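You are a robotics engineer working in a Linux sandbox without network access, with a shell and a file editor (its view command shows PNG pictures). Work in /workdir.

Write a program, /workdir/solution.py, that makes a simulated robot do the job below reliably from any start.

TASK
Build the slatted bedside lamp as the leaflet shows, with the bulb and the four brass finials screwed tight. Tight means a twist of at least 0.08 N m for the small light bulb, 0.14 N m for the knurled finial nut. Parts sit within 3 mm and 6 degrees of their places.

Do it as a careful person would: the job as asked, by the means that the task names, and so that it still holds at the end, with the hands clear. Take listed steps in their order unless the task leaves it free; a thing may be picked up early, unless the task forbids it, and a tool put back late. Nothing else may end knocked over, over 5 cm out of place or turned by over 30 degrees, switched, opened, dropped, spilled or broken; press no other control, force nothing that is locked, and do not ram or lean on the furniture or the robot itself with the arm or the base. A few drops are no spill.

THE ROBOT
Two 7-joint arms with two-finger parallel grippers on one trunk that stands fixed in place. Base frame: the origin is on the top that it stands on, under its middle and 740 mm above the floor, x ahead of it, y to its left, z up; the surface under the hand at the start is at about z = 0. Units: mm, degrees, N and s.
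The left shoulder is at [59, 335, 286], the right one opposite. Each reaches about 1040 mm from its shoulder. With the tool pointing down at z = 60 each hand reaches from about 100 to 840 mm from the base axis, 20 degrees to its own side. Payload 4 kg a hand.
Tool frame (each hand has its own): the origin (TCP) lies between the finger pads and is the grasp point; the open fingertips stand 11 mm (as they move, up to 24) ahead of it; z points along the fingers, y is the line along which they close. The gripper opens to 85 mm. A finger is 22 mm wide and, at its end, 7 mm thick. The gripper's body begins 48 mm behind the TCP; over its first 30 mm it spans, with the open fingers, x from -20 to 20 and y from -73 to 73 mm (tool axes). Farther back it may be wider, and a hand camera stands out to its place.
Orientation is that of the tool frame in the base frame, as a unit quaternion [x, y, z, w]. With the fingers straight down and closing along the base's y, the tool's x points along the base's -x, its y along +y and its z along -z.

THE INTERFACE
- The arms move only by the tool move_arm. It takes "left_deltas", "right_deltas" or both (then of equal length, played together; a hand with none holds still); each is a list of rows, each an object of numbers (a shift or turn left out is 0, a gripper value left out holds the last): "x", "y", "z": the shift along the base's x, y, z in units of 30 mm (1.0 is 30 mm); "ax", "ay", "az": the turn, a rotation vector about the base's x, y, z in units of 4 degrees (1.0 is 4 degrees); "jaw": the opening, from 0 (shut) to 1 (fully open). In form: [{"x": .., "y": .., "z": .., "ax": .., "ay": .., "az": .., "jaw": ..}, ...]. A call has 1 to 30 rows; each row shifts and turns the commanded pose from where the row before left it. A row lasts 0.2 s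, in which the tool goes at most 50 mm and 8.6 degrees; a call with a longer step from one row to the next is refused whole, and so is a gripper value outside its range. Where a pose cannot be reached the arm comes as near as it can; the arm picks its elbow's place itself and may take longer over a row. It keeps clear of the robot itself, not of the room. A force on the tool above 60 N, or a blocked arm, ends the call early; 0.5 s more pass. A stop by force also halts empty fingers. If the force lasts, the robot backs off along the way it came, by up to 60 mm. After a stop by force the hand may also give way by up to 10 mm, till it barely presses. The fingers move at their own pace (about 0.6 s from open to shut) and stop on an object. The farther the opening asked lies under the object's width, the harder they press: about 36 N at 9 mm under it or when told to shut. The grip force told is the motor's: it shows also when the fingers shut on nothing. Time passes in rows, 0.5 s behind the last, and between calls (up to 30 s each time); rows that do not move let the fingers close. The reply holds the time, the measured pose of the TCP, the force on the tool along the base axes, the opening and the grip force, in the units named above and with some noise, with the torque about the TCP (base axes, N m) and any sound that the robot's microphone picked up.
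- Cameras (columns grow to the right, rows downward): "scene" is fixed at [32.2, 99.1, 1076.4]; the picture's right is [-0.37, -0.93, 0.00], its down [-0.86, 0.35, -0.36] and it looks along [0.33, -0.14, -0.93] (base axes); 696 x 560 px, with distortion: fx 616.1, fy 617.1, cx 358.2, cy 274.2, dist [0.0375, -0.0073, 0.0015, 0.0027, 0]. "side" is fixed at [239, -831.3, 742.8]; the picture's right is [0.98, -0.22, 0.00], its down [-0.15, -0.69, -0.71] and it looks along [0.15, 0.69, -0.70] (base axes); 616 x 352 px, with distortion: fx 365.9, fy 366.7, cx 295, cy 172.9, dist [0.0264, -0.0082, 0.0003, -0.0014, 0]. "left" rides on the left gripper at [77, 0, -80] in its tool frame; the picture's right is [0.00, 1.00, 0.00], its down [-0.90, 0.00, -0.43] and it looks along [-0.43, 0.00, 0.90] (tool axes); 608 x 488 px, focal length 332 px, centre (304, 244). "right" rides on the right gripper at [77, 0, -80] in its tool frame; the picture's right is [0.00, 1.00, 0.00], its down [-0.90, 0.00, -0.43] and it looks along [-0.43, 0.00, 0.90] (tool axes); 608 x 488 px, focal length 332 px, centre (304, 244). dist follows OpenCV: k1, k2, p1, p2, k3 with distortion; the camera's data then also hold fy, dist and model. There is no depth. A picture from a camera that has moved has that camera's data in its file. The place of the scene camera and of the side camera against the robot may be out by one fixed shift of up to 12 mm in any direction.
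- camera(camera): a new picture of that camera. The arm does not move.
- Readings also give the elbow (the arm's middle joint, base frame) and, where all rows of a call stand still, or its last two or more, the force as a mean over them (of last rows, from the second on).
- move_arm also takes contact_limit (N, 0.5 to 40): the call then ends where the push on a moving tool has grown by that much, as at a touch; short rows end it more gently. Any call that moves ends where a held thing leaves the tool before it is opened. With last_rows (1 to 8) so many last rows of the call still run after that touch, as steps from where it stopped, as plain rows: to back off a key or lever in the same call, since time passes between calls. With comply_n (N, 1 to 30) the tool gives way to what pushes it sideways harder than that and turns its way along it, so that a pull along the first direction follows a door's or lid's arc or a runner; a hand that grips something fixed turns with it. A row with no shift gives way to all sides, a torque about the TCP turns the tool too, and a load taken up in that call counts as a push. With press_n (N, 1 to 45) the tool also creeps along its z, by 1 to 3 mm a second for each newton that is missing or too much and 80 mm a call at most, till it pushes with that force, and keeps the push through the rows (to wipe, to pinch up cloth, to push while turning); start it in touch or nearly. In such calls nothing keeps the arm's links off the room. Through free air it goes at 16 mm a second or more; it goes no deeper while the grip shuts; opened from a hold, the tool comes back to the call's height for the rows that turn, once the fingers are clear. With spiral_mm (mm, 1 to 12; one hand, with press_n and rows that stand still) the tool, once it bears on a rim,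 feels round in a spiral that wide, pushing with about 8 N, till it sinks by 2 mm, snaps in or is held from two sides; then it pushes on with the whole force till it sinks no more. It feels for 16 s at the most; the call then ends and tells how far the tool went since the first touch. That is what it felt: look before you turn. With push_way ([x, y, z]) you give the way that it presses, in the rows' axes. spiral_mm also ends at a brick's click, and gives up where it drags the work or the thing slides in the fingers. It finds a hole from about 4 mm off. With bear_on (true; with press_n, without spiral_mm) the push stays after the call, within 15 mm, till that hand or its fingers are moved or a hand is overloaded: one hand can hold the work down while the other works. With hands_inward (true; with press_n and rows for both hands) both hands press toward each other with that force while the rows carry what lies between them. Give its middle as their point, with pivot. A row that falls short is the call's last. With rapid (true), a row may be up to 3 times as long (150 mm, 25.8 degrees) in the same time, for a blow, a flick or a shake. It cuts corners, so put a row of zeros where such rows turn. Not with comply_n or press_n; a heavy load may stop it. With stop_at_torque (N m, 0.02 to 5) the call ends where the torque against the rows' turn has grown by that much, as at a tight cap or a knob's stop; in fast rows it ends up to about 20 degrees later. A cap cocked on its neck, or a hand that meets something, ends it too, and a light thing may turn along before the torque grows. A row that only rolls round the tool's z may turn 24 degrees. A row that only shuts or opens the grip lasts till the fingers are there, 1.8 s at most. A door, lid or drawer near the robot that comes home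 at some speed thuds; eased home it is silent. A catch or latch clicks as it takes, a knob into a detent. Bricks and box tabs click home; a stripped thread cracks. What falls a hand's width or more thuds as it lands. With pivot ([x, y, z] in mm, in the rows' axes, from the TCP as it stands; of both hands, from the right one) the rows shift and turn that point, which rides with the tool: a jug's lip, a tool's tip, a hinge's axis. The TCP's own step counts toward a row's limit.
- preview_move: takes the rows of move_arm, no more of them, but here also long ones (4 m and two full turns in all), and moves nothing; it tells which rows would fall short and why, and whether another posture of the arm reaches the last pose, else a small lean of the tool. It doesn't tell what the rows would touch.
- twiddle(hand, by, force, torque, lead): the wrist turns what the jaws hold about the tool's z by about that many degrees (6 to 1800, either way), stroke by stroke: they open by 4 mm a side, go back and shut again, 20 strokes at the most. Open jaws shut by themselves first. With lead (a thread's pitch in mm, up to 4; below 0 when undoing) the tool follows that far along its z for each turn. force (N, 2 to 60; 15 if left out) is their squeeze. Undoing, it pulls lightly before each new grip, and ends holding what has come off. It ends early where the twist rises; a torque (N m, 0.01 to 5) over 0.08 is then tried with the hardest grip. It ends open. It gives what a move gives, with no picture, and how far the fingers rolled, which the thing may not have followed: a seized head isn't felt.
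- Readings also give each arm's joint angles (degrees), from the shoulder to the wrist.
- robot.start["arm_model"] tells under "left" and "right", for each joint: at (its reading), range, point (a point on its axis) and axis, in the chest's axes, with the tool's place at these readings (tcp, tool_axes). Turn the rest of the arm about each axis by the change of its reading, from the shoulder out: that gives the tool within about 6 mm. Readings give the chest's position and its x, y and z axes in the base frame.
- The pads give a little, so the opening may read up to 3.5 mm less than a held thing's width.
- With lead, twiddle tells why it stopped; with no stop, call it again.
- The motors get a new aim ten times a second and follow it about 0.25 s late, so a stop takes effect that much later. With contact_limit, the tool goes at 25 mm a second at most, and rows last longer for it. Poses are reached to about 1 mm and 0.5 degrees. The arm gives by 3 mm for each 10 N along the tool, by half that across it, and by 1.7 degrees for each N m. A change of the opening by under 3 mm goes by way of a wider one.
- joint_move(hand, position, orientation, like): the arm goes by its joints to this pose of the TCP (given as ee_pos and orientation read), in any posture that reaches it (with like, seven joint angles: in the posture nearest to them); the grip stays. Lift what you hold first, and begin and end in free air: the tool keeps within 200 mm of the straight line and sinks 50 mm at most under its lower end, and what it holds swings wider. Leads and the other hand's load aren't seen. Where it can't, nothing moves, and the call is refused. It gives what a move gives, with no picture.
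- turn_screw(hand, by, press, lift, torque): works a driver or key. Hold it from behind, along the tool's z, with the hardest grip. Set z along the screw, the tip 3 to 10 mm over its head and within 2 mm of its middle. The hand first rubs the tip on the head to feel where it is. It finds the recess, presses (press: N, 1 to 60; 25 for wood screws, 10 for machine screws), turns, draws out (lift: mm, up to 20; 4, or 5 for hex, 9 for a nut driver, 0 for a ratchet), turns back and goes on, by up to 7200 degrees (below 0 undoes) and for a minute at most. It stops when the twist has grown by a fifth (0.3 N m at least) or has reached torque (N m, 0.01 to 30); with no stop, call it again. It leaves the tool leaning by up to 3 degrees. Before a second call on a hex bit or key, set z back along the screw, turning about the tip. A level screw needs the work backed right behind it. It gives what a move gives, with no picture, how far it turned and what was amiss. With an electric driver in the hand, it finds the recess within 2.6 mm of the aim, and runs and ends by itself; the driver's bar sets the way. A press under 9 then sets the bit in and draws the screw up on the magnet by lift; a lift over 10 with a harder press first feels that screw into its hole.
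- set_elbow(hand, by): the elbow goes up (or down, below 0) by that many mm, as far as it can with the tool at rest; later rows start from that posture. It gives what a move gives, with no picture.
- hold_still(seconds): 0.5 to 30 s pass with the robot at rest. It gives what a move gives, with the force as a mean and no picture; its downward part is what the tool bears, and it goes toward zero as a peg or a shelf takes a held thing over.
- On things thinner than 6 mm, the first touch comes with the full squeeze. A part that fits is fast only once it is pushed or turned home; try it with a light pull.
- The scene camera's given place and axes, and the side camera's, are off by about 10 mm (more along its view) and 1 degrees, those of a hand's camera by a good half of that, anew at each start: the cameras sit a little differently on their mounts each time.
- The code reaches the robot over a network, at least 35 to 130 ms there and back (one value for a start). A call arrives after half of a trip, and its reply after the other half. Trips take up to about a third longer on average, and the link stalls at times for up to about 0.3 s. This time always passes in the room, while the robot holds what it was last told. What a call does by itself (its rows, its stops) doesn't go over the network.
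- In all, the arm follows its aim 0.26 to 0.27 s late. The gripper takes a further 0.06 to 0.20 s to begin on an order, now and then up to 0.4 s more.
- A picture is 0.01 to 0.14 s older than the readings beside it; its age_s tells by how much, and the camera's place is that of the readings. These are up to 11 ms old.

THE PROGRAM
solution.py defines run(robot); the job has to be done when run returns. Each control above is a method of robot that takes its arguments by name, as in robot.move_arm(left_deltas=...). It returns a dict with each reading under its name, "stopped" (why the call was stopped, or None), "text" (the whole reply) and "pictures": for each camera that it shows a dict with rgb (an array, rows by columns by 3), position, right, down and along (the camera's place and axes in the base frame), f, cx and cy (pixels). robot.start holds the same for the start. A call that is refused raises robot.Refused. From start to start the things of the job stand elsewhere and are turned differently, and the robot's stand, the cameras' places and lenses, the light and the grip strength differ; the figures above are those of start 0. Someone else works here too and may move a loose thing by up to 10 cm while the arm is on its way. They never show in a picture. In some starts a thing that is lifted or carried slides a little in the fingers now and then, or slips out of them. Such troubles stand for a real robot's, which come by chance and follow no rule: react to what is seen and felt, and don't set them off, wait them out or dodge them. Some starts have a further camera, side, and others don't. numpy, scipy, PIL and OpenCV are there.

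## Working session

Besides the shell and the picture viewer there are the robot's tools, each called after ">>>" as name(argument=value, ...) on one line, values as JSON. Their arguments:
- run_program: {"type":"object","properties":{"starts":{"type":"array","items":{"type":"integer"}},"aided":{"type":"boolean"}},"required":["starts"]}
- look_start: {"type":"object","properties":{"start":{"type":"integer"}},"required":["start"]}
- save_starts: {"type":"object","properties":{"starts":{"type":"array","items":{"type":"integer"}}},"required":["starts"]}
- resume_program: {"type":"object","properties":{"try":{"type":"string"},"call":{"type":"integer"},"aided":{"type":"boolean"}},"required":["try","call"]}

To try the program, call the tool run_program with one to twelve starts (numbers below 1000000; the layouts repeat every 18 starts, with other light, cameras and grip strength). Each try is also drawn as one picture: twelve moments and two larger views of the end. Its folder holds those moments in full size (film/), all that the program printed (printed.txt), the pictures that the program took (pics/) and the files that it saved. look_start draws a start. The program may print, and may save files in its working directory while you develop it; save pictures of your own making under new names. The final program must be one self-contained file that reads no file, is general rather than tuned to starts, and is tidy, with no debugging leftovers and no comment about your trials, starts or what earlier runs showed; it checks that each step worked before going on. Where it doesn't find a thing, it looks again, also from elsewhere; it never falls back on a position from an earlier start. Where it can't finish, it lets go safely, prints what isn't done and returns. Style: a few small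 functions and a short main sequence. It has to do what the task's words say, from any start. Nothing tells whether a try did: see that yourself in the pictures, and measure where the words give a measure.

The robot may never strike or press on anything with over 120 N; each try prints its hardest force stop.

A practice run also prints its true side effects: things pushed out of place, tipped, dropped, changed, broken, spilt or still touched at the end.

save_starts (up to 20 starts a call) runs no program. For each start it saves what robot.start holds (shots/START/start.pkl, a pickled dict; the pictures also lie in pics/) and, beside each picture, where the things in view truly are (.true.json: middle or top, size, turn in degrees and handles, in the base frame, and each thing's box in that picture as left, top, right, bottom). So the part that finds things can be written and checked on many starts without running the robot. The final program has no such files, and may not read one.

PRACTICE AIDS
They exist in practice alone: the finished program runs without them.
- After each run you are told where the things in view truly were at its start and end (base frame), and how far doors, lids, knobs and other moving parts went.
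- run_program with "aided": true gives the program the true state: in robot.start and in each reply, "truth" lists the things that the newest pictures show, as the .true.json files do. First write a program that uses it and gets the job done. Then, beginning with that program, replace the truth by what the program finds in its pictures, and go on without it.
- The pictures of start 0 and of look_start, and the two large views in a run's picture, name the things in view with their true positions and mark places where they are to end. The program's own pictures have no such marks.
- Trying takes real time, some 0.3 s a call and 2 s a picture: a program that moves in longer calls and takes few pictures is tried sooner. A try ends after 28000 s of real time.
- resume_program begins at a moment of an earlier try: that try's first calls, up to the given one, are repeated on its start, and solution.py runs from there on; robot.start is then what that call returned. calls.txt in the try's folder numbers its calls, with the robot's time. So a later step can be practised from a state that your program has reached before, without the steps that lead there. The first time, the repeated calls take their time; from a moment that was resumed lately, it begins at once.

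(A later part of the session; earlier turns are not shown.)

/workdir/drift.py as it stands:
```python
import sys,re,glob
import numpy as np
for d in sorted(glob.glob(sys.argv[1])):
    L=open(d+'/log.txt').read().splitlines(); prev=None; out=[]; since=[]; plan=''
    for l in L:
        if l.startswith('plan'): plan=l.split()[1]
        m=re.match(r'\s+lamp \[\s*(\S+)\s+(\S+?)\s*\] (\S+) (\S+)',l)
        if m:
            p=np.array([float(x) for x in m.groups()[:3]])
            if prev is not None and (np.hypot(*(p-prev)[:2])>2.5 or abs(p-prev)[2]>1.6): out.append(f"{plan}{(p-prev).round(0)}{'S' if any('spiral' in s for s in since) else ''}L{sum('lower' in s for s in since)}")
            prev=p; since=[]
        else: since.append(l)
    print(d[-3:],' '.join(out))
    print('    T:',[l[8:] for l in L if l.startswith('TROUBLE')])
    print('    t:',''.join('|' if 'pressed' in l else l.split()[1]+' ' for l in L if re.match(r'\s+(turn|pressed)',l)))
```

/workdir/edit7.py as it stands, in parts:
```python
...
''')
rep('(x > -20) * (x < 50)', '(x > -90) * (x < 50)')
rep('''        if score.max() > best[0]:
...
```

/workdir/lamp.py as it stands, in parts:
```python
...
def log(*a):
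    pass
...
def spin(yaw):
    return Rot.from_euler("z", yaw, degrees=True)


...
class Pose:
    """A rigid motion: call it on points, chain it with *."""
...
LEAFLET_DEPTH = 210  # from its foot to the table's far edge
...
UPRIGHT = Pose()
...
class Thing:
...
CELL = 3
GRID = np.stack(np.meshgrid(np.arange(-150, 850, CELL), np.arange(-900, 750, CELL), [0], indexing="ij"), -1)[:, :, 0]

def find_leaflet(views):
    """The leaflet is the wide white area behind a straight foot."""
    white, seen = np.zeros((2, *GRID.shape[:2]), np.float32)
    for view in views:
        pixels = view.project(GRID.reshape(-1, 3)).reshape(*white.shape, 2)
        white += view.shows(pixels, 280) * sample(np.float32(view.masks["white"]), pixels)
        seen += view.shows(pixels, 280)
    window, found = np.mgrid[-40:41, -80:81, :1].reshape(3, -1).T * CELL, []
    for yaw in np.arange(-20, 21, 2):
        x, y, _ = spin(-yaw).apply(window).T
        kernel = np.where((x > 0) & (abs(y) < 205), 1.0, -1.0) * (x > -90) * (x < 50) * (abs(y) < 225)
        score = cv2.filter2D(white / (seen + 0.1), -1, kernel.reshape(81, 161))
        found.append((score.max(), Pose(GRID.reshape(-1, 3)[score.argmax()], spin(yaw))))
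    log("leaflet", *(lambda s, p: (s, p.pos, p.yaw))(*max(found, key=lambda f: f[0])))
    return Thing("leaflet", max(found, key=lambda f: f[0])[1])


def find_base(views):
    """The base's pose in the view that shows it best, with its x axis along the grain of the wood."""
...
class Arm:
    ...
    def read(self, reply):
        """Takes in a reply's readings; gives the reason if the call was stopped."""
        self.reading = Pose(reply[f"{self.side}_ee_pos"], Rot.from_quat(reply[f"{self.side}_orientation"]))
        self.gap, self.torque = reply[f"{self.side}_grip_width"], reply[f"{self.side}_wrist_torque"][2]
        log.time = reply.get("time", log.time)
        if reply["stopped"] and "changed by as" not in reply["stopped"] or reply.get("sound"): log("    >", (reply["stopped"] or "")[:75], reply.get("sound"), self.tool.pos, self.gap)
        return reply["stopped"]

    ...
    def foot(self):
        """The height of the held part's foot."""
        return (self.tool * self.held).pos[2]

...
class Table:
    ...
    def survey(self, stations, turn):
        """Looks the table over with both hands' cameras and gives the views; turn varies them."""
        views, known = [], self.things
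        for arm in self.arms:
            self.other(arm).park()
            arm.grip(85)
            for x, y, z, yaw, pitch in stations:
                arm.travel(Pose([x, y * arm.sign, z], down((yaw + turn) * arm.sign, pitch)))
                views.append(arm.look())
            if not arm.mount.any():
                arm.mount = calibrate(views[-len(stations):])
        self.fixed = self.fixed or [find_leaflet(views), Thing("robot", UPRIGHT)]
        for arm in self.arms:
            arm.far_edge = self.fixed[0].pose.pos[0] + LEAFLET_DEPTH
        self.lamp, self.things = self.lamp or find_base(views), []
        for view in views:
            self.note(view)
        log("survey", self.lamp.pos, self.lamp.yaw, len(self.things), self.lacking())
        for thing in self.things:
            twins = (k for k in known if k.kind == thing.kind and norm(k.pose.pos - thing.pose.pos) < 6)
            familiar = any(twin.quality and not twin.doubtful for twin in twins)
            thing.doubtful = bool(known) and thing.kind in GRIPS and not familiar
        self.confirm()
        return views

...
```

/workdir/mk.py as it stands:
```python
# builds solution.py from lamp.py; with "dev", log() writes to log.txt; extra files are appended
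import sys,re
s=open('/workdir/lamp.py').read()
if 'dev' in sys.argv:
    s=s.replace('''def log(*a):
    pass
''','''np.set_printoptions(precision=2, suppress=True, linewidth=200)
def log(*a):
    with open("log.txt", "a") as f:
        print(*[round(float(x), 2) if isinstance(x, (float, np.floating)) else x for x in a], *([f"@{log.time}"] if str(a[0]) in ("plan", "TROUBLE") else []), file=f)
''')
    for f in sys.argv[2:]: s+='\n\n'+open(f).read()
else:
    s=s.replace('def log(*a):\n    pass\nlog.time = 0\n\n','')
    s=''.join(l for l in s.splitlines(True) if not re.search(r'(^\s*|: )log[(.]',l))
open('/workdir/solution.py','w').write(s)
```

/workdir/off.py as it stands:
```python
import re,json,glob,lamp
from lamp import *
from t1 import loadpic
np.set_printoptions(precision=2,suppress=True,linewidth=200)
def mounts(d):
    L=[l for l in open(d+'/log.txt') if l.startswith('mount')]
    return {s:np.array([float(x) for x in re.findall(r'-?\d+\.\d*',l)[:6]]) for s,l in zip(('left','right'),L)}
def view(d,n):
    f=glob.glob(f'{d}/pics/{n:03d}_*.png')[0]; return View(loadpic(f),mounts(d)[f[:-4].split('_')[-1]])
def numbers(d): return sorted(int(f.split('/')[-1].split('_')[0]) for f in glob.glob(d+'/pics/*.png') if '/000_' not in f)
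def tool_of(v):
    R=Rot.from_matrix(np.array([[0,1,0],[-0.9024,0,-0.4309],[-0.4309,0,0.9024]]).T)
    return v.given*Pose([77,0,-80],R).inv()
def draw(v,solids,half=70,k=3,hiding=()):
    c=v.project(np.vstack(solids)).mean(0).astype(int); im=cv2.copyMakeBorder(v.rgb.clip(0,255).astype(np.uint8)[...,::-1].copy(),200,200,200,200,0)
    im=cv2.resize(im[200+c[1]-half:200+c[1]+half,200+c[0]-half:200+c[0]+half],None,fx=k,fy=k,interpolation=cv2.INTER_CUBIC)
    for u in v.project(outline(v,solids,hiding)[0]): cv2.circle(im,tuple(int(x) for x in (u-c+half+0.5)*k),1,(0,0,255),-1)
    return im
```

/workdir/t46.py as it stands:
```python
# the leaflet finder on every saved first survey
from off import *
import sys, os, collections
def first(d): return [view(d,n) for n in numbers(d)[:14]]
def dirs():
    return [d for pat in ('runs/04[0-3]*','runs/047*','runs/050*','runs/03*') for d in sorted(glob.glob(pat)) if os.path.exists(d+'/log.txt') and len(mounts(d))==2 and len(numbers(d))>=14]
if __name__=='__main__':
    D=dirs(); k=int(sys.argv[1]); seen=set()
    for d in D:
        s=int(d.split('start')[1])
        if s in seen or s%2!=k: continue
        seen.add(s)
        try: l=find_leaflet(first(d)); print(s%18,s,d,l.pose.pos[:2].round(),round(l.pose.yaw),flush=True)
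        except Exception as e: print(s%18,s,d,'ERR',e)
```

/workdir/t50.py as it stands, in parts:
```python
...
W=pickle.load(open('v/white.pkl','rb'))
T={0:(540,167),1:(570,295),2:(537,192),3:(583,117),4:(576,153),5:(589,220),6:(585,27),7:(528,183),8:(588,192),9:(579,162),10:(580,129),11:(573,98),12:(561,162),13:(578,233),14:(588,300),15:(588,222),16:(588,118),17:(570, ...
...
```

```bash
cd /workdir && cat > t52.py <<'EOF'
exec(open('t50.py').read().split('for front')[0])
gx,gy=GRID[...,0],GRID[...,1]
for wt,lam in [(3,0),(5,0),(1,2),(3,2),(3,4)]:
    K=[]
    for yaw in np.arange(-10,11,2):
        x,y,_=spin(-yaw).apply(window).T
        K.append((np.where((x>0)&(abs(y)<205),1.0,-1.0)*(x>-20)*(x<50)*(abs(y)<225)*np.where(abs(x)<15,wt,1)).reshape(81,161))
    for wall in (0,1):
        errs=[];ratio=[]
        for s,w in W.items():
            if wall: w=np.maximum(w,0.9*np.float32((gx>T[s%18][0]+240)&(gy>-560)&(gx<750-gy*0.18)))
            S=np.max([cv2.filter2D(w,-1,k) for k in K],0); top=S.max(); S=np.where(gx>400,S-lam*gx,-1e9) if lam else S
            p=GRID.reshape(-1,3)[S.argmax()][:2]; e=np.abs(p-T[s%18]); errs.append((e[0],e[1],s))
            near=(np.abs(gx-T[s%18][0])<30)
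            ratio.append((S[near].max()-S[~near].max())/top)
        errs=np.array(errs)
        print(wt,lam,wall,'dx max',errs[:,0].max(),'dy top',np.sort(errs[:,1])[-4:],'lead',np.sort(ratio)[:4].round(2),flush=True)
EOF
time python t52.py
```

```text
3 0 0 dx max 3 dy top [10 11 13 14] lead [0.16 0.2  0.22 0.22]
3 0 1 dx max 240 dy top [554 564 564 564] lead [-0.26 -0.22 -0.18 -0.1 ]
5 0 0 dx max 3 dy top [11 13 14 14] lead [0.2  0.27 0.3  0.34]
5 0 1 dx max 240 dy top [554 564 564 564] lead [-0.27 -0.22 -0.18 -0.12]
1 2 0 dx max 3 dy top [ 6  7  9 15] lead [0.2  0.24 0.25 0.25]
1 2 1 dx max 3 dy top [ 6  7  9 15] lead [0.09 0.09 0.13 0.24]
3 2 0 dx max 3 dy top [10 11 13 14] lead [0.38 0.42 0.44 0.45]
3 2 1 dx max 240 dy top [ 13  14 537 537] lead [-0.06 -0.03  0.01  0.13]
3 4 0 dx max 3 dy top [10 11 13 14] lead [0.26 0.29 0.36 0.37]
3 4 1 dx max 3 dy top [10 11 13 14] lead [0.13 0.16 0.21 0.26]
real	0m48.156s
user	0m46.183s
sys	0m2.143s
```

```bash
cd /workdir && python - <<'EOF'
s=open('lamp.py').read()
def rep(a,b):
    global s
    assert s.count(a)==1,a
    s=s.replace(a,b)
rep('''def find_leaflet(views):
    """The leaflet is the wide white area behind a straight foot."""''','''def find_leaflet(views, lamp):
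    """The leaflet is the first wide white area with a straight foot behind the lamp."""''')
rep('(x > -90) * (x < 50)','(x > -20) * (x < 50)')
rep('''    window, found = np.mgrid[-40:41, -80:81, :1].reshape(3, -1).T * CELL, []
''','''    window, found = np.mgrid[-40:41, -80:81, :1].reshape(3, -1).T * CELL, []
    remoteness = np.where(GRID[..., 0] > lamp.pos[0] + 80, 2 * GRID[..., 0], np.inf)
''')
rep('kernel.reshape(81, 161))','kernel.reshape(81, 161)) - remoteness')
rep('''        self.fixed = self.fixed or [find_leaflet(views), Thing("robot", UPRIGHT)]
        for arm in self.arms:
            arm.far_edge = self.fixed[0].pose.pos[0] + LEAFLET_DEPTH
        self.lamp, self.things = self.lamp or find_base(views), []
''','''        self.lamp, self.things = self.lamp or find_base(views), []
        self.fixed = self.fixed or [find_leaflet(views, self.lamp), Thing("robot", UPRIGHT)]
        for arm in self.arms:
            arm.far_edge = self.fixed[0].pose.pos[0] + LEAFLET_DEPTH
''')
open('lamp.py','w').write(s)
EOF
cat > t53.py <<'EOF'
from t46 import *
LX=[299,350,330,280,351,366,368,339,380,295,394,380,268,359,382,352,379,357]
k=int(sys.argv[1]); seen=set(); last=[]
lamp.log=lambda *a:last.append(a); lamp.log.time=0
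for d in dirs():
    s=int(d.split('start')[1])
    if s in seen or s%2!=k: continue
    seen.add(s); V=first(d)
    l=find_leaflet(V,Pose([LX[s%18],0,0])); sc=last[-1][1]
    print(s%18,s,f'{l.pose.pos[0]:.0f},{l.pose.pos[1]:.0f},{l.pose.yaw:.0f} s{sc:.0f}',flush=True)
EOF
time (for k in 0 1; do OMP_NUM_THREADS=1 python t53.py $k > v/t46_$k.txt 2>&1 & done; wait); cat v/t46_?.txt | sort -n -k1,1 -k2,2 | awk '{k=$1; $1=""; a[k]=a[k]" |"$0} END{for(i=0;i<18;i++) print i, a[i]}'; grep -n "survey\|search\|inspect\|plan maple" runs/050_start438/log.txt | cut -c1-200;  grep -n "survey\|search\|inspect" runs/050_start428/log.txt | cut -c1-200
```

```text
0  | 306 540,168,-2 s73 | 414 540,165,0 s166 | 432 537,168,0 s166
1  | 307 570,300,-2 s57 | 415 570,294,-2 s59 | 433 570,294,-2 s74
2  | 308 537,192,0 s211 | 416 537,192,0 s167 | 434 537,192,0 s173
3  | 309 582,117,0 s23 | 417 582,117,0 s0 | 435 582,117,0 s80
4  | 202 576,156,4 s106 | 310 576,153,4 s155 | 400 576,153,4 s73 | 418 576,147,4 s165 | 436 576,156,4 s102
5  | 311 588,222,0 s104 | 401 588,219,0 s99 | 419 591,219,0 s59 | 437 591,222,0 s95
6  | 402 585,27,0 s93 | 420 585,27,0 s124 | 438 585,27,0 s74
7  | 403 525,186,0 s168 | 421 528,183,0 s133 | 439 528,183,0 s103
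8  | 404 588,192,0 s104 | 422 588,192,0 s103
9  | 405 579,153,-2 s67 | 423 579,165,-2 s64
10  | 406 579,123,-2 s18 | 424 579,129,-2 s54
11  | 407 573,96,2 s-30 | 425 573,99,2 s114
12  | 120 561,159,2 s127 | 210 561,162,2 s126 | 300 561,165,2 s120 | 408 561,162,2 s99 | 426 561,162,2 s97
13  | 211 576,231,0 s67 | 301 579,234,0 s61 | 409 576,234,0 s134 | 427 579,234,0 s90
14  | 302 588,300,2 s-60 | 410 588,285,2 s65 | 428 588,300,2 s71
15  | 123 588,222,0 s124 | 303 591,222,0 s-284 | 411 588,222,0 s156 | 429 588,222,0 s97
16  | 304 588,117,0 s87 | 412 588,120,0 s85 | 430 588,117,0 s81
17  | 125 570,-36,0 s102 | 305 570,-39,0 s133 | 413 570,-30,0 s32 | 431 570,-36,0 s113
4:survey [ 366.93 -227.61    0.  ] 1.0 17 ['maple']
5:  search maple [ 515. -583.   15.]0.78 [436. 180. 108.]0.19 [439. 142.  12.]0.18 [414. -62. 162.]0.16 [447. 177.  70.]0.14 [398. -79. 184.]0.20
6:  inspect maple [ 515. -583.   15.] 6 False [ 518. -592.   11.] 0 0.9
72:plan maple [ 555. -354.] right -157 True 9 [ 0.  0. 30.] 0 55.3 @507.8
84:plan maple [ 292. -469.] right -173 True 8 [ 0.  0. 30.] 0 82.54 @554.8
122:plan maple [ 518. -592.] right -255 True 10 [ 0.  0. 30.] 0 115.84 @706.7
135:plan maple [ 167. -600.] right 25 True 9 [ 0.  0. 30.] 0 181.3 @760.8
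4:survey [383.62  39.7    0.  ] -187.79 18 []
real	0m22.027s
user	0m42.638s
sys	0m0.680s
```

```bash
cd /workdir && cp lamp.py lamp_v9.py && python mk.py && awk 'length>120' solution.py; grep -n "FAR_EDGE" lamp.py; python mk.py dev && python -c "import solution"
```

```text
(no output)
```

>>> run_program(starts=[440,441,442,443,444,445,446,447,448,449,452,457])

```text
start 440: the program ran to its end; ended at 2093 s after 750 calls; force stops 0; side effects: none; picture: runs/051_start440/film.png
truly, at the start (base frame, mm): lamp base middle [380.0, -50.0, 75.0], turned -90.0 degrees; frosted sleeve middle [517.0, -439.0, 52.0], turned 13.0 degrees; walnut slat middle [423.0, 281.0, 11.0], turned 173.0 degrees; walnut slat middle [501.0, -11.0, 11.0], turned -87.0 degrees; maple slat middle [314.0, -236.0, 11.0], turned -4.0 degrees; maple slat middle [382.0, -459.0, 11.0], turned -177.0 degrees; walnut slat middle [284.0, 79.0, 11.0], turned -175.0 degrees; walnut slat middle [329.0, 208.0, 11.0], turned 8.0 degrees; maple slat middle [574.0, -116.0, 11.0], turned 109.0 degrees; maple slat middle [290.0, -339.0, 11.0], turned 12.0 degrees; walnut slat middle [278.0, 145.0, 11.0], turned 12.0 degrees; walnut slat middle [142.0, 211.0, 11.0], turned -5.0 degrees; small light bulb middle [316.0, -178.0, 39.0], turned -25.0 degrees; knurled finial nut middle [199.0, -121.0, 11.0], turned 75.0 degrees; knurled finial nut middle [462.0, 172.0, 11.0], turned -103.0 degrees; knurled finial nut middle [257.0, 339.0, 11.0], turned 124.0 degrees
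truly, at the end (base frame, mm): lamp base middle [381.0, -50.0, 75.0], turned -89.0 degrees; frosted sleeve middle [382.0, -51.0, 82.0], turned 32.0 degrees; walnut slat middle [437.0, -50.0, 129.0], turned 91.0 degrees; walnut slat middle [437.0, -49.0, 41.0], turned -90.0 degrees; maple slat middle [380.0, 5.0, 63.0], turned 1.0 degrees; maple slat middle [380.0, 6.0, 107.0], turned -179.0 degrees; walnut slat middle [325.0, -51.0, 41.0], turned 91.0 degrees; walnut slat middle [437.0, -50.0, 85.0], turned -89.0 degrees; maple slat middle [382.0, -106.0, 63.0], turned 1.0 degrees; maple slat middle [382.0, -106.0, 107.0], turned -179.0 degrees; walnut slat middle [325.0, -50.0, 85.0], turned -89.0 degrees; walnut slat middle [325.0, -51.0, 129.0], turned 91.0 degrees; small light bulb middle [381.0, -50.0, 78.0], turned 57.0 degrees; knurled finial nut middle [324.0, 5.0, 151.0], turned 91.0 degrees; knurled finial nut middle [326.0, -107.0, 151.0], turned 158.0 degrees; knurled finial nut middle [438.0, -106.0, 151.0], turned -12.0 degrees

start 441: the program ran to its end; ended at 1943 s after 718 calls; force stops 0; side effects: none; picture: runs/051_start441/film.png
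truly, at the start (base frame, mm): lamp base middle [295.0, -103.0, 75.0], turned 113.0 degrees; frosted sleeve middle [455.0, -315.0, 52.0], turned 174.0 degrees; walnut slat middle [215.0, 429.0, 11.0], turned 94.0 degrees; walnut slat middle [475.0, 182.0, 11.0], turned 57.0 degrees; maple slat middle [273.0, -353.0, 11.0], turned 5.0 degrees; maple slat middle [305.0, -436.0, 11.0], turned -12.0 degrees; walnut slat middle [188.0, 224.0, 11.0], turned 179.0 degrees; walnut slat middle [246.0, 160.0, 11.0], turned 25.0 degrees; maple slat middle [253.0, -298.0, 11.0], turned 176.0 degrees; maple slat middle [96.0, -127.0, 11.0], turned 151.0 degrees; walnut slat middle [353.0, 306.0, 11.0], turned -89.0 degrees; walnut slat middle [441.0, -23.0, 11.0], turned -86.0 degrees; small light bulb middle [621.0, -246.0, 39.0], turned 21.0 degrees; knurled finial nut middle [518.0, 395.0, 11.0], turned -101.0 degrees; knurled finial nut middle [507.0, -71.0, 11.0], turned -135.0 degrees; knurled finial nut middle [296.0, 78.0, 11.0], turned -84.0 degrees
truly, at the end (base frame, mm): lamp base middle [294.0, -102.0, 75.0], turned 113.0 degrees; frosted sleeve middle [294.0, -102.0, 82.0], turned -171.0 degrees; walnut slat middle [242.0, -124.0, 129.0], turned 113.0 degrees; walnut slat middle [243.0, -123.0, 85.0], turned -67.0 degrees; maple slat middle [317.0, -153.0, 107.0], turned 23.0 degrees; maple slat middle [273.0, -50.0, 107.0], turned 23.0 degrees; walnut slat middle [346.0, -79.0, 85.0], turned -67.0 degrees; walnut slat middle [243.0, -123.0, 41.0], turned -67.0 degrees; maple slat middle [272.0, -50.0, 63.0], turned -157.0 degrees; maple slat middle [317.0, -153.0, 63.0], turned -157.0 degrees; walnut slat middle [346.0, -80.0, 129.0], turned -67.0 degrees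; walnut slat middle [346.0, -80.0, 41.0], turned -67.0 degrees; small light bulb middle [294.0, -102.0, 78.0], turned 38.0 degrees; knurled finial nut middle [324.0, -28.0, 151.0], turned 145.0 degrees; knurled finial nut middle [265.0, -175.0, 151.0], turned 165.0 degrees; knurled finial nut middle [221.0, -72.0, 151.0], turned -155.0 degrees

start 442: the program ran to its end; ended at 2000 s after 738 calls; force stops 0; side effects: none; picture: runs/051_start442/film.png
truly, at the start (base frame, mm): lamp base middle [394.0, -101.0, 75.0], turned 179.0 degrees; frosted sleeve middle [364.0, -259.0, 52.0], turned 177.0 degrees; walnut slat middle [219.0, 275.0, 11.0], turned 45.0 degrees; walnut slat middle [369.0, 260.0, 11.0], turned 89.0 degrees; maple slat middle [272.0, -549.0, 11.0], turned 116.0 degrees; maple slat middle [252.0, -351.0, 11.0], turned -159.0 degrees; walnut slat middle [225.0, 84.0, 11.0], turned 2.0 degrees; walnut slat middle [452.0, 163.0, 11.0], turned -60.0 degrees; maple slat middle [602.0, -207.0, 11.0], turned 171.0 degrees; maple slat middle [559.0, -352.0, 11.0], turned 48.0 degrees; walnut slat middle [329.0, 34.0, 11.0], turned -4.0 degrees; walnut slat middle [205.0, -138.0, 11.0], turned 60.0 degrees; small light bulb middle [526.0, -37.0, 39.0], turned -160.0 degrees; knurled finial nut middle [423.0, 274.0, 11.0], turned 67.0 degrees; knurled finial nut middle [436.0, 56.0, 11.0], turned 132.0 degrees; knurled finial nut middle [516.0, -103.0, 11.0], turned 118.0 degrees
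truly, at the end (base frame, mm): lamp base middle [394.0, -101.0, 75.0], turned 180.0 degrees; frosted sleeve middle [394.0, -101.0, 82.0], turned 164.0 degrees; walnut slat middle [394.0, -157.0, 129.0], turned 0.0 degrees; walnut slat middle [394.0, -46.0, 129.0], turned 180.0 degrees; maple slat middle [338.0, -102.0, 107.0], turned -90.0 degrees; maple slat middle [450.0, -102.0, 63.0], turned 90.0 degrees; walnut slat middle [394.0, -157.0, 85.0], turned 0.0 degrees; walnut slat middle [394.0, -46.0, 85.0], turned 0.0 degrees; maple slat middle [338.0, -101.0, 63.0], turned -90.0 degrees; maple slat middle [450.0, -102.0, 107.0], turned 90.0 degrees; walnut slat middle [394.0, -158.0, 41.0], turned 0.0 degrees; walnut slat middle [394.0, -45.0, 41.0], turned -180.0 degrees; small light bulb middle [394.0, -101.0, 78.0], turned 61.0 degrees; knurled finial nut middle [338.0, -45.0, 151.0], turned -39.0 degrees; knurled finial nut middle [449.0, -158.0, 151.0], turned 46.0 degrees; knurled finial nut middle [337.0, -157.0, 151.0], turned 10.0 degrees

start 443: the program ran to its end; ended at 1943 s after 712 calls; force stops 0; side effects: none; picture: runs/051_start443/film.png
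truly, at the start (base frame, mm): lamp base middle [380.0, -50.0, 75.0], turned -90.0 degrees; frosted sleeve middle [547.0, -381.0, 52.0], turned 99.0 degrees; walnut slat middle [400.0, 311.0, 11.0], turned -179.0 degrees; walnut slat middle [226.0, 327.0, 11.0], turned -144.0 degrees; maple slat middle [283.0, -417.0, 11.0], turned -72.0 degrees; maple slat middle [444.0, -427.0, 11.0], turned -111.0 degrees; walnut slat middle [302.0, 247.0, 11.0], turned 0.0 degrees; walnut slat middle [310.0, 178.0, 11.0], turned -7.0 degrees; maple slat middle [191.0, -266.0, 11.0], turned 173.0 degrees; maple slat middle [305.0, -196.0, 11.0], turned -11.0 degrees; walnut slat middle [297.0, 128.0, 11.0], turned -5.0 degrees; walnut slat middle [186.0, -22.0, 11.0], turned -62.0 degrees; small light bulb middle [514.0, -113.0, 39.0], turned -156.0 degrees; knurled finial nut middle [406.0, 97.0, 11.0], turned 116.0 degrees; knurled finial nut middle [492.0, 195.0, 11.0], turned 29.0 degrees; knurled finial nut middle [243.0, 80.0, 11.0], turned 42.0 degrees
truly, at the end (base frame, mm): lamp base middle [381.0, -50.0, 75.0], turned -90.0 degrees; frosted sleeve middle [381.0, -51.0, 82.0], turned 105.0 degrees; walnut slat middle [437.0, -50.0, 129.0], turned 90.0 degrees; walnut slat middle [326.0, -49.0, 129.0], turned -90.0 degrees; maple slat middle [381.0, -106.0, 107.0], turned 180.0 degrees; maple slat middle [382.0, 6.0, 107.0], turned -180.0 degrees; walnut slat middle [437.0, -50.0, 85.0], turned -90.0 degrees; walnut slat middle [326.0, -50.0, 85.0], turned -90.0 degrees; maple slat middle [381.0, -106.0, 63.0], turned 180.0 degrees; maple slat middle [381.0, 6.0, 63.0], turned 0.0 degrees; walnut slat middle [325.0, -50.0, 41.0], turned -90.0 degrees; walnut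 slat middle [438.0, -51.0, 41.0], turned -90.0 degrees; small light bulb middle [381.0, -50.0, 78.0], turned -136.0 degrees; knurled finial nut middle [326.0, 6.0, 151.0], turned 124.0 degrees; knurled finial nut middle [437.0, -106.0, 151.0], turned -47.0 degrees; knurled finial nut middle [325.0, -106.0, 151.0], turned 24.0 degrees

start 444: the program ran to its end; ended at 1994 s after 723 calls; force stops 0; side effects: none; picture: runs/051_start444/film.png
truly, at the start (base frame, mm): lamp base middle [268.0, -140.0, 75.0], turned 90.0 degrees; frosted sleeve middle [571.0, -388.0, 52.0], turned -134.0 degrees; walnut slat middle [398.0, 316.0, 11.0], turned 39.0 degrees; walnut slat middle [216.0, 141.0, 11.0], turned 2.0 degrees; maple slat middle [408.0, -580.0, 11.0], turned 180.0 degrees; maple slat middle [203.0, -400.0, 11.0], turned 169.0 degrees; walnut slat middle [257.0, 210.0, 11.0], turned -13.0 degrees; walnut slat middle [299.0, 98.0, 11.0], turned -5.0 degrees; maple slat middle [573.0, -288.0, 11.0], turned 179.0 degrees; maple slat middle [375.0, -299.0, 11.0], turned -166.0 degrees; walnut slat middle [287.0, 34.0, 11.0], turned 4.0 degrees; walnut slat middle [328.0, -28.0, 11.0], turned -4.0 degrees; small light bulb middle [513.0, -148.0, 39.0], turned 149.0 degrees; knurled finial nut middle [409.0, -104.0, 11.0], turned 162.0 degrees; knurled finial nut middle [415.0, -153.0, 11.0], turned 160.0 degrees; knurled finial nut middle [423.0, 157.0, 11.0], turned -93.0 degrees
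truly, at the end (base frame, mm): lamp base middle [269.0, -139.0, 75.0], turned 87.0 degrees; frosted sleeve middle [271.0, -140.0, 82.0], turned -36.0 degrees; walnut slat middle [214.0, -136.0, 129.0], turned -93.0 degrees; walnut slat middle [325.0, -141.0, 85.0], turned 88.0 degrees; maple slat middle [272.0, -84.0, 107.0], turned 177.0 degrees; maple slat middle [267.0, -195.0, 63.0], turned -2.0 degrees; walnut slat middle [325.0, -142.0, 129.0], turned 87.0 degrees; walnut slat middle [213.0, -136.0, 85.0], turned -93.0 degrees; maple slat middle [267.0, -195.0, 107.0], turned 177.0 degrees; maple slat middle [272.0, -83.0, 63.0], turned 178.0 degrees; walnut slat middle [214.0, -137.0, 41.0], turned -92.0 degrees; walnut slat middle [325.0, -142.0, 41.0], turned -93.0 degrees; small light bulb middle [269.0, -139.0, 78.0], turned 121.0 degrees; knurled finial nut middle [216.0, -81.0, 151.0], turned 84.0 degrees; knurled finial nut middle [211.0, -193.0, 151.0], turned -159.0 degrees; knurled finial nut middle [328.0, -86.0, 151.0], turned 179.0 degrees

start 445: the program ran to its end; ended at 2015 s after 772 calls; force stops 0; side effects: none; picture: runs/051_start445/film.png
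truly, at the start (base frame, mm): lamp base middle [359.0, -43.0, 75.0], turned -71.0 degrees; frosted sleeve middle [562.0, -346.0, 52.0], turned -24.0 degrees; walnut slat middle [429.0, 397.0, 11.0], turned 11.0 degrees; walnut slat middle [402.0, 302.0, 11.0], turned -19.0 degrees; maple slat middle [236.0, -424.0, 11.0], turned -137.0 degrees; maple slat middle [171.0, -224.0, 11.0], turned 81.0 degrees; walnut slat middle [516.0, 133.0, 11.0], turned -109.0 degrees; walnut slat middle [326.0, 236.0, 11.0], turned -173.0 degrees; maple slat middle [575.0, -178.0, 11.0], turned -42.0 degrees; maple slat middle [336.0, -244.0, 11.0], turned -132.0 degrees; walnut slat middle [240.0, 143.0, 11.0], turned -2.0 degrees; walnut slat middle [178.0, -17.0, 11.0], turned 112.0 degrees; small light bulb middle [538.0, -58.0, 39.0], turned -64.0 degrees; knurled finial nut middle [470.0, 236.0, 11.0], turned 168.0 degrees; knurled finial nut middle [219.0, 240.0, 11.0], turned -159.0 degrees; knurled finial nut middle [286.0, 325.0, 11.0], turned -41.0 degrees
truly, at the end (base frame, mm): lamp base middle [360.0, -44.0, 75.0], turned -71.0 degrees; frosted sleeve middle [360.0, -43.0, 82.0], turned 4.0 degrees; walnut slat middle [307.0, -63.0, 129.0], turned -71.0 degrees; walnut slat middle [413.0, -25.0, 129.0], turned -71.0 degrees; maple slat middle [341.0, 9.0, 107.0], turned 19.0 degrees; maple slat middle [378.0, -97.0, 107.0], turned 19.0 degrees; walnut slat middle [308.0, -62.0, 41.0], turned -71.0 degrees; walnut slat middle [413.0, -25.0, 85.0], turned 109.0 degrees; maple slat middle [378.0, -97.0, 63.0], turned 19.0 degrees; maple slat middle [342.0, 9.0, 63.0], turned -161.0 degrees; walnut slat middle [413.0, -25.0, 41.0], turned -71.0 degrees; walnut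 slat middle [307.0, -62.0, 85.0], turned 109.0 degrees; small light bulb middle [360.0, -44.0, 78.0], turned -55.0 degrees; knurled finial nut middle [326.0, -115.0, 151.0], turned 77.0 degrees; knurled finial nut middle [432.0, -78.0, 151.0], turned 113.0 degrees; knurled finial nut middle [395.0, 28.0, 151.0], turned 148.0 degrees

start 446: the program ran to its end; ended at 2802 s after 1129 calls; force stops 0; side effects: none; picture: runs/051_start446/film.png
truly, at the start (base frame, mm): lamp base middle [382.0, 40.0, 75.0], turned 172.0 degrees; frosted sleeve middle [147.0, -199.0, 52.0], turned 163.0 degrees; walnut slat middle [356.0, 439.0, 11.0], turned -175.0 degrees; walnut slat middle [402.0, 370.0, 11.0], turned 0.0 degrees; maple slat middle [316.0, -135.0, 11.0], turned -42.0 degrees; maple slat middle [368.0, -343.0, 11.0], turned -62.0 degrees; walnut slat middle [277.0, 275.0, 11.0], turned 1.0 degrees; walnut slat middle [283.0, 202.0, 11.0], turned 19.0 degrees; maple slat middle [196.0, 65.0, 11.0], turned 83.0 degrees; maple slat middle [410.0, -162.0, 11.0], turned -83.0 degrees; walnut slat middle [539.0, 321.0, 11.0], turned 82.0 degrees; walnut slat middle [553.0, -2.0, 11.0], turned -63.0 degrees; small light bulb middle [524.0, -262.0, 39.0], turned 58.0 degrees; knurled finial nut middle [195.0, 460.0, 11.0], turned 0.0 degrees; knurled finial nut middle [396.0, 294.0, 11.0], turned 127.0 degrees; knurled finial nut middle [424.0, 180.0, 11.0], turned -167.0 degrees
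truly, at the end (base frame, mm): lamp base middle [381.0, 40.0, 75.0], turned 170.0 degrees; frosted sleeve middle [383.0, 40.0, 82.0], turned 112.0 degrees; walnut slat middle [371.0, -14.0, 129.0], turned 169.0 degrees; walnut slat middle [391.0, 95.0, 129.0], turned -11.0 degrees; maple slat middle [326.0, 51.0, 63.0], turned 79.0 degrees; maple slat middle [326.0, 51.0, 107.0], turned 79.0 degrees; walnut slat middle [371.0, -14.0, 85.0], turned -11.0 degrees; walnut slat middle [371.0, -14.0, 41.0], turned -11.0 degrees; maple slat middle [436.0, 30.0, 63.0], turned 80.0 degrees; maple slat middle [436.0, 31.0, 107.0], turned -100.0 degrees; walnut slat middle [391.0, 96.0, 85.0], turned -10.0 degrees; walnut slat middle [391.0, 96.0, 41.0], turned -11.0 degrees; small light bulb middle [381.0, 40.0, 78.0], turned 131.0 degrees; knurled finial nut middle [336.0, 106.0, 151.0], turned -104.0 degrees; knurled finial nut middle [447.0, 85.0, 151.0], turned 102.0 degrees; knurled finial nut middle [316.0, -5.0, 151.0], turned 45.0 degrees

start 447: the program ran to its end; ended at 2080 s after 814 calls; force stops 0; side effects: none; picture: runs/051_start447/film.png
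truly, at the start (base frame, mm): lamp base middle [352.0, -87.0, 75.0], turned 4.0 degrees; frosted sleeve middle [413.0, -378.0, 52.0], turned -59.0 degrees; walnut slat middle [395.0, 195.0, 11.0], turned 176.0 degrees; walnut slat middle [423.0, 360.0, 11.0], turned -169.0 degrees; maple slat middle [575.0, -346.0, 11.0], turned -159.0 degrees; maple slat middle [272.0, -290.0, 11.0], turned -162.0 degrees; walnut slat middle [269.0, 290.0, 11.0], turned -166.0 degrees; walnut slat middle [535.0, -78.0, 11.0], turned 175.0 degrees; maple slat middle [177.0, -27.0, 11.0], turned 81.0 degrees; maple slat middle [193.0, -411.0, 11.0], turned 2.0 degrees; walnut slat middle [348.0, 146.0, 11.0], turned 7.0 degrees; walnut slat middle [319.0, 66.0, 11.0], turned -17.0 degrees; small light bulb middle [570.0, -236.0, 39.0], turned 91.0 degrees; knurled finial nut middle [520.0, 238.0, 11.0], turned 72.0 degrees; knurled finial nut middle [190.0, 230.0, 11.0], turned 89.0 degrees; knurled finial nut middle [520.0, 65.0, 11.0], turned -148.0 degrees
truly, at the end (base frame, mm): lamp base middle [352.0, -88.0, 75.0], turned 4.0 degrees; frosted sleeve middle [351.0, -88.0, 82.0], turned -43.0 degrees; walnut slat middle [356.0, -144.0, 85.0], turned -175.0 degrees; walnut slat middle [348.0, -32.0, 129.0], turned -176.0 degrees; maple slat middle [296.0, -91.0, 107.0], turned -86.0 degrees; maple slat middle [296.0, -92.0, 63.0], turned 94.0 degrees; walnut slat middle [355.0, -143.0, 129.0], turned -176.0 degrees; walnut slat middle [348.0, -32.0, 41.0], turned -176.0 degrees; maple slat middle [407.0, -83.0, 63.0], turned 94.0 degrees; maple slat middle [408.0, -84.0, 107.0], turned -86.0 degrees; walnut slat middle [348.0, -31.0, 85.0], turned 4.0 degrees; walnut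 slat middle [356.0, -144.0, 41.0], turned 4.0 degrees; small light bulb middle [352.0, -88.0, 78.0], turned 80.0 degrees; knurled finial nut middle [412.0, -140.0, 151.0], turned 11.0 degrees; knurled finial nut middle [300.0, -148.0, 151.0], turned -2.0 degrees; knurled finial nut middle [292.0, -36.0, 151.0], turned 153.0 degrees

start 448: the program ran to its end; ended at 2782 s after 1076 calls; force stops 0; side effects: none; picture: runs/051_start448/film.png
truly, at the start (base frame, mm): lamp base middle [379.0, -194.0, 75.0], turned 43.0 degrees; frosted sleeve middle [244.0, -558.0, 52.0], turned -151.0 degrees; walnut slat middle [253.0, 276.0, 11.0], turned 178.0 degrees; walnut slat middle [146.0, 133.0, 11.0], turned 147.0 degrees; maple slat middle [482.0, -537.0, 11.0], turned 2.0 degrees; maple slat middle [295.0, -422.0, 11.0], turned -16.0 degrees; walnut slat middle [424.0, 137.0, 11.0], turned 89.0 degrees; walnut slat middle [305.0, 103.0, 11.0], turned -24.0 degrees; maple slat middle [330.0, -345.0, 11.0], turned 3.0 degrees; maple slat middle [576.0, -263.0, 11.0], turned 106.0 degrees; walnut slat middle [364.0, 24.0, 11.0], turned 6.0 degrees; walnut slat middle [285.0, -45.0, 11.0], turned -178.0 degrees; small light bulb middle [537.0, -450.0, 39.0], turned 18.0 degrees; knurled finial nut middle [472.0, 126.0, 11.0], turned -10.0 degrees; knurled finial nut middle [341.0, 344.0, 11.0], turned 119.0 degrees; knurled finial nut middle [455.0, -36.0, 11.0], turned 162.0 degrees
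truly, at the end (base frame, mm): lamp base middle [378.0, -193.0, 75.0], turned 43.0 degrees; frosted sleeve middle [378.0, -194.0, 82.0], turned -60.0 degrees; walnut slat middle [340.0, -152.0, 129.0], turned -137.0 degrees; walnut slat middle [416.0, -234.0, 129.0], turned 43.0 degrees; maple slat middle [419.0, -155.0, 107.0], turned -47.0 degrees; maple slat middle [338.0, -232.0, 107.0], turned -47.0 degrees; walnut slat middle [417.0, -234.0, 85.0], turned 43.0 degrees; walnut slat middle [340.0, -152.0, 85.0], turned -137.0 degrees; maple slat middle [420.0, -155.0, 63.0], turned -47.0 degrees; maple slat middle [338.0, -231.0, 63.0], turned 133.0 degrees; walnut slat middle [340.0, -152.0, 41.0], turned 43.0 degrees; walnut slat middle [417.0, -234.0, 41.0], turned -137.0 degrees; small light bulb middle [378.0, -193.0, 78.0], turned 74.0 degrees; knurled finial nut middle [299.0, -191.0, 151.0], turned 114.0 degrees; knurled finial nut middle [458.0, -196.0, 151.0], turned -16.0 degrees; knurled finial nut middle [381.0, -114.0, 151.0], turned 141.0 degrees

start 449: the program ran to its end; ended at 2290 s after 866 calls; force stops 0; side effects: none; picture: runs/051_start449/film.png
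truly, at the start (base frame, mm): lamp base middle [358.0, -283.0, 75.0], turned -1.0 degrees; frosted sleeve middle [554.0, -567.0, 52.0], turned -81.0 degrees; walnut slat middle [445.0, 205.0, 11.0], turned 124.0 degrees; walnut slat middle [243.0, 89.0, 11.0], turned -11.0 degrees; maple slat middle [145.0, -508.0, 11.0], turned -34.0 degrees; maple slat middle [263.0, -656.0, 11.0], turned 52.0 degrees; walnut slat middle [310.0, 226.0, 11.0], turned 96.0 degrees; walnut slat middle [357.0, -13.0, 11.0], turned -2.0 degrees; maple slat middle [257.0, -410.0, 11.0], turned -1.0 degrees; maple slat middle [318.0, -489.0, 11.0], turned 23.0 degrees; walnut slat middle [294.0, -147.0, 11.0], turned 12.0 degrees; walnut slat middle [181.0, -67.0, 11.0], turned -11.0 degrees; small light bulb middle [494.0, -367.0, 39.0], turned 16.0 degrees; knurled finial nut middle [487.0, -100.0, 11.0], turned -15.0 degrees; knurled finial nut middle [370.0, 27.0, 11.0], turned 58.0 degrees; knurled finial nut middle [499.0, 8.0, 11.0], turned 12.0 degrees
truly, at the end (base frame, mm): lamp base middle [356.0, -283.0, 75.0], turned -4.0 degrees; frosted sleeve middle [357.0, -284.0, 82.0], turned -64.0 degrees; walnut slat middle [360.0, -228.0, 129.0], turned -4.0 degrees; walnut slat middle [360.0, -228.0, 85.0], turned -4.0 degrees; maple slat middle [411.0, -287.0, 107.0], turned 86.0 degrees; maple slat middle [300.0, -279.0, 107.0], turned -94.0 degrees; walnut slat middle [352.0, -340.0, 129.0], turned -4.0 degrees; walnut slat middle [352.0, -339.0, 41.0], turned -4.0 degrees; maple slat middle [300.0, -279.0, 63.0], turned -94.0 degrees; maple slat middle [412.0, -287.0, 63.0], turned 86.0 degrees; walnut slat middle [359.0, -228.0, 41.0], turned -4.0 degrees; walnut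 slat middle [351.0, -339.0, 85.0], turned -4.0 degrees; small light bulb middle [356.0, -283.0, 78.0], turned 16.0 degrees; knurled finial nut middle [408.0, -343.0, 151.0], turned -74.0 degrees; knurled finial nut middle [415.0, -231.0, 151.0], turned -13.0 degrees; knurled finial nut middle [304.0, -224.0, 151.0], turned -76.0 degrees

start 452: the program ran to its end; ended at 2040 s after 757 calls; force stops 0; side effects: none; picture: runs/051_start452/film.png
truly, at the start (base frame, mm): lamp base middle [330.0, -100.0, 75.0], turned -90.0 degrees; frosted sleeve middle [144.0, -214.0, 52.0], turned 109.0 degrees; walnut slat middle [220.0, 368.0, 11.0], turned -122.0 degrees; walnut slat middle [184.0, 173.0, 11.0], turned -171.0 degrees; maple slat middle [408.0, -451.0, 11.0], turned 89.0 degrees; maple slat middle [187.0, -368.0, 11.0], turned 75.0 degrees; walnut slat middle [355.0, 349.0, 11.0], turned -26.0 degrees; walnut slat middle [234.0, 243.0, 11.0], turned -173.0 degrees; maple slat middle [177.0, -40.0, 11.0], turned 69.0 degrees; maple slat middle [531.0, -192.0, 11.0], turned -104.0 degrees; walnut slat middle [431.0, 106.0, 11.0], turned 0.0 degrees; walnut slat middle [467.0, -138.0, 11.0], turned 87.0 degrees; small light bulb middle [289.0, -413.0, 39.0], turned 157.0 degrees; knurled finial nut middle [317.0, -226.0, 11.0], turned 102.0 degrees; knurled finial nut middle [357.0, -304.0, 11.0], turned -12.0 degrees; knurled finial nut middle [459.0, -3.0, 11.0], turned 43.0 degrees
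truly, at the end (base frame, mm): lamp base middle [329.0, -101.0, 75.0], turned -92.0 degrees; frosted sleeve middle [328.0, -101.0, 82.0], turned 11.0 degrees; walnut slat middle [272.0, -99.0, 129.0], turned -92.0 degrees; walnut slat middle [272.0, -100.0, 85.0], turned -92.0 degrees; maple slat middle [330.0, -45.0, 107.0], turned 178.0 degrees; maple slat middle [326.0, -157.0, 107.0], turned 178.0 degrees; walnut slat middle [384.0, -104.0, 129.0], turned -92.0 degrees; walnut slat middle [385.0, -103.0, 85.0], turned -92.0 degrees; maple slat middle [331.0, -45.0, 63.0], turned -2.0 degrees; maple slat middle [326.0, -157.0, 63.0], turned 177.0 degrees; walnut slat middle [273.0, -100.0, 41.0], turned -92.0 degrees; walnut slat middle [385.0, -103.0, 41.0], turned 88.0 degrees; small light bulb middle [329.0, -101.0, 78.0], turned 105.0 degrees; knurled finial nut middle [275.0, -43.0, 151.0], turned -108.0 degrees; knurled finial nut middle [383.0, -159.0, 151.0], turned -44.0 degrees; knurled finial nut middle [271.0, -155.0, 151.0], turned -23.0 degrees

start 457: the program ran to its end; ended at 2374 s after 907 calls; force stops 0; side effects: none; picture: runs/051_start457/film.png
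truly, at the start (base frame, mm): lamp base middle [339.0, -97.0, 75.0], turned -94.0 degrees; frosted sleeve middle [509.0, -364.0, 52.0], turned 41.0 degrees; walnut slat middle [443.0, 290.0, 11.0], turned 139.0 degrees; walnut slat middle [205.0, 258.0, 11.0], turned -5.0 degrees; maple slat middle [276.0, -403.0, 11.0], turned 0.0 degrees; maple slat middle [282.0, -303.0, 11.0], turned -28.0 degrees; walnut slat middle [473.0, -23.0, 11.0], turned -75.0 degrees; walnut slat middle [350.0, 174.0, 11.0], turned -9.0 degrees; maple slat middle [291.0, -483.0, 11.0], turned 3.0 degrees; maple slat middle [178.0, -119.0, 11.0], turned -53.0 degrees; walnut slat middle [53.0, 86.0, 11.0], turned 2.0 degrees; walnut slat middle [194.0, 41.0, 11.0], turned -7.0 degrees; small light bulb middle [149.0, -269.0, 39.0], turned -33.0 degrees; knurled finial nut middle [289.0, 369.0, 11.0], turned -19.0 degrees; knurled finial nut middle [396.0, 66.0, 11.0], turned 100.0 degrees; knurled finial nut middle [290.0, 320.0, 11.0], turned 105.0 degrees
truly, at the end (base frame, mm): lamp base middle [340.0, -97.0, 75.0], turned -95.0 degrees; frosted sleeve middle [339.0, -97.0, 82.0], turned 135.0 degrees; walnut slat middle [284.0, -93.0, 129.0], turned 85.0 degrees; walnut slat middle [395.0, -103.0, 129.0], turned 85.0 degrees; maple slat middle [335.0, -153.0, 107.0], turned -5.0 degrees; maple slat middle [335.0, -153.0, 63.0], turned 175.0 degrees; walnut slat middle [396.0, -103.0, 41.0], turned -95.0 degrees; walnut slat middle [284.0, -92.0, 85.0], turned -95.0 degrees; maple slat middle [345.0, -42.0, 107.0], turned -5.0 degrees; maple slat middle [345.0, -41.0, 63.0], turned -6.0 degrees; walnut slat middle [395.0, -102.0, 85.0], turned -95.0 degrees; walnut slat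 middle [284.0, -92.0, 41.0], turned -95.0 degrees; small light bulb middle [340.0, -97.0, 78.0], turned -180.0 degrees; knurled finial nut middle [391.0, -158.0, 151.0], turned 125.0 degrees; knurled finial nut middle [289.0, -36.0, 151.0], turned 24.0 degrees; knurled finial nut middle [279.0, -148.0, 151.0], turned 83.0 degrees
```

```bash
cd /workdir && python drift.py 'runs/051*' 2>&1 | tail -40; cat ends.py | head -50
```

```text
440 
    T: []
    t: |0.14 0.15 |0.17 0.12 0.13 0.16 0.24 |0.3 0.25 |0.21 0.24 |0.21 0.27 
441 
    T: []
    t: |0.18 0.13 |0.26 0.3 |0.24 0.28 |0.24 0.26 |0.21 0.28 
442 
    T: []
    t: |0.15 0.31 |0.21 0.24 |0.19 0.25 |0.18 0.2 0.2 |0.22 0.18 
443 bulb[  1.  -0. 360.]L1
    T: []
    t: |0.15 0.13 |0.22 0.23 |0.21 0.19 |0.21 0.25 |0.25 0.29 
444 bulb[ 0.  1. -3.]L1
    T: []
    t: |0.11 0.11 0.16 |0.17 0.22 0.24 |0.22 0.28 |0.18 0.24 |0.22 0.28 
445 
    T: []
    t: |0.13 0.13 |0.15 0.14 0.12 0.13 0.06 0.05 0.03 0.0 0.06 0.13 0.16 0.14 |0.15 0.1 0.12 0.07 0.14 0.09 0.05 0.1 0.08 0.06 0.06 0.12 0.16 0.21 0.13 0.12 0.05 0.06 0.01 0.03 0.08 0.05 0.12 0.09 |0.14 0.19 0.1 0.13 0.05 0.02 -0.01 0.02 0.12 0.16 0.15 0.09 |0.17 0.12 0.12 0.08 0.08 0.0 -0.01 0.09 0.12 0.17 0.15 0.14 
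446 bulb[-1.  1. -3.]L1
    T: ['a part slipped out of the fingers @505.9', 'a part slipped out of the fingers @1379.2']
    t: |0.2 0.16 |0.14 0.22 0.25 |0.2 0.17 0.28 |0.16 0.18 0.07 0.13 0.06 0.12 0.23 0.28 |0.15 0.15 0.15 0.2 0.2 
447 
    T: ['a part slipped out of the fingers @259.6']
    t: |0.16 0.16 |0.11 0.11 0.11 0.11 0.22 0.17 0.29 |0.22 0.3 |0.15 0.06 0.11 0.14 0.17 0.21 0.22 |0.26 0.27 
448 
    T: ['a part slipped out of the fingers @355.5', 'a part slipped out of the fingers @1339.6']
    t: |0.17 0.2 |0.09 0.22 0.27 |0.19 0.25 |0.17 0.15 0.19 0.24 |0.17 0.26 
449 bulb[-1.  1. -4.]L1
    T: ['a walnut has been moved out of sight @317.5']
    t: |0.17 0.13 |0.27 0.21 |0.23 0.21 |0.25 0.18 |0.14 0.19 0.26 
452 bulb[ -1.  -0. 359.]L1
    T: []
    t: |0.15 0.14 |0.1 0.08 0.15 0.13 0.22 0.17 0.25 |0.06 0.17 0.14 0.32 |0.22 0.17 0.24 |0.19 0.27 
457 
    T: ['the arm fell short @106.8']
    t: |0.13 0.16 |0.21 0.19 |0.22 0.21 |0.18 0.23 |0.2 0.27 
# the last hand picture of each try, side by side
import sys,glob,cv2,numpy as np
ims=[]
for d in sorted(glob.glob(sys.argv[1])):
    p=sorted(glob.glob(d+'/pics/*.png'),key=lambda f:int(f.split('/')[-1].split('_')[0]))[-1]
    im=cv2.imread(p)[0:300,130:480].copy(); cv2.putText(im,d[-3:],(5,22),0,0.8,(0,0,255),2); ims.append(im)
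while len(ims)%4: ims.append(0*ims[0])
cv2.imwrite(sys.argv[2],np.vstack([np.hstack(ims[i:i+4]) for i in range(0,len(ims),4)]))
```

```bash
cd /workdir && python mk.py && python -c "import solution" && wc solution.py && cat mk.py
```

```text
 1321  7904 62398 solution.py
# builds solution.py from lamp.py; with "dev", log() writes to log.txt; extra files are appended
import sys,re
s=open('/workdir/lamp.py').read()
if 'dev' in sys.argv:
    s=s.replace('''def log(*a):
    pass
''','''np.set_printoptions(precision=2, suppress=True, linewidth=200)
def log(*a):
    with open("log.txt", "a") as f:
        print(*[round(float(x), 2) if isinstance(x, (float, np.floating)) else x for x in a], *([f"@{log.time}"] if str(a[0]) in ("plan", "TROUBLE") else []), file=f)
''')
    for f in sys.argv[2:]: s+='\n\n'+open(f).read()
else:
    s=s.replace('def log(*a):\n    pass\nlog.time = 0\n\n','')
    s=''.join(l for l in s.splitlines(True) if not re.search(r'(^\s*|: )log[(.]',l))
open('/workdir/solution.py','w').write(s)
```

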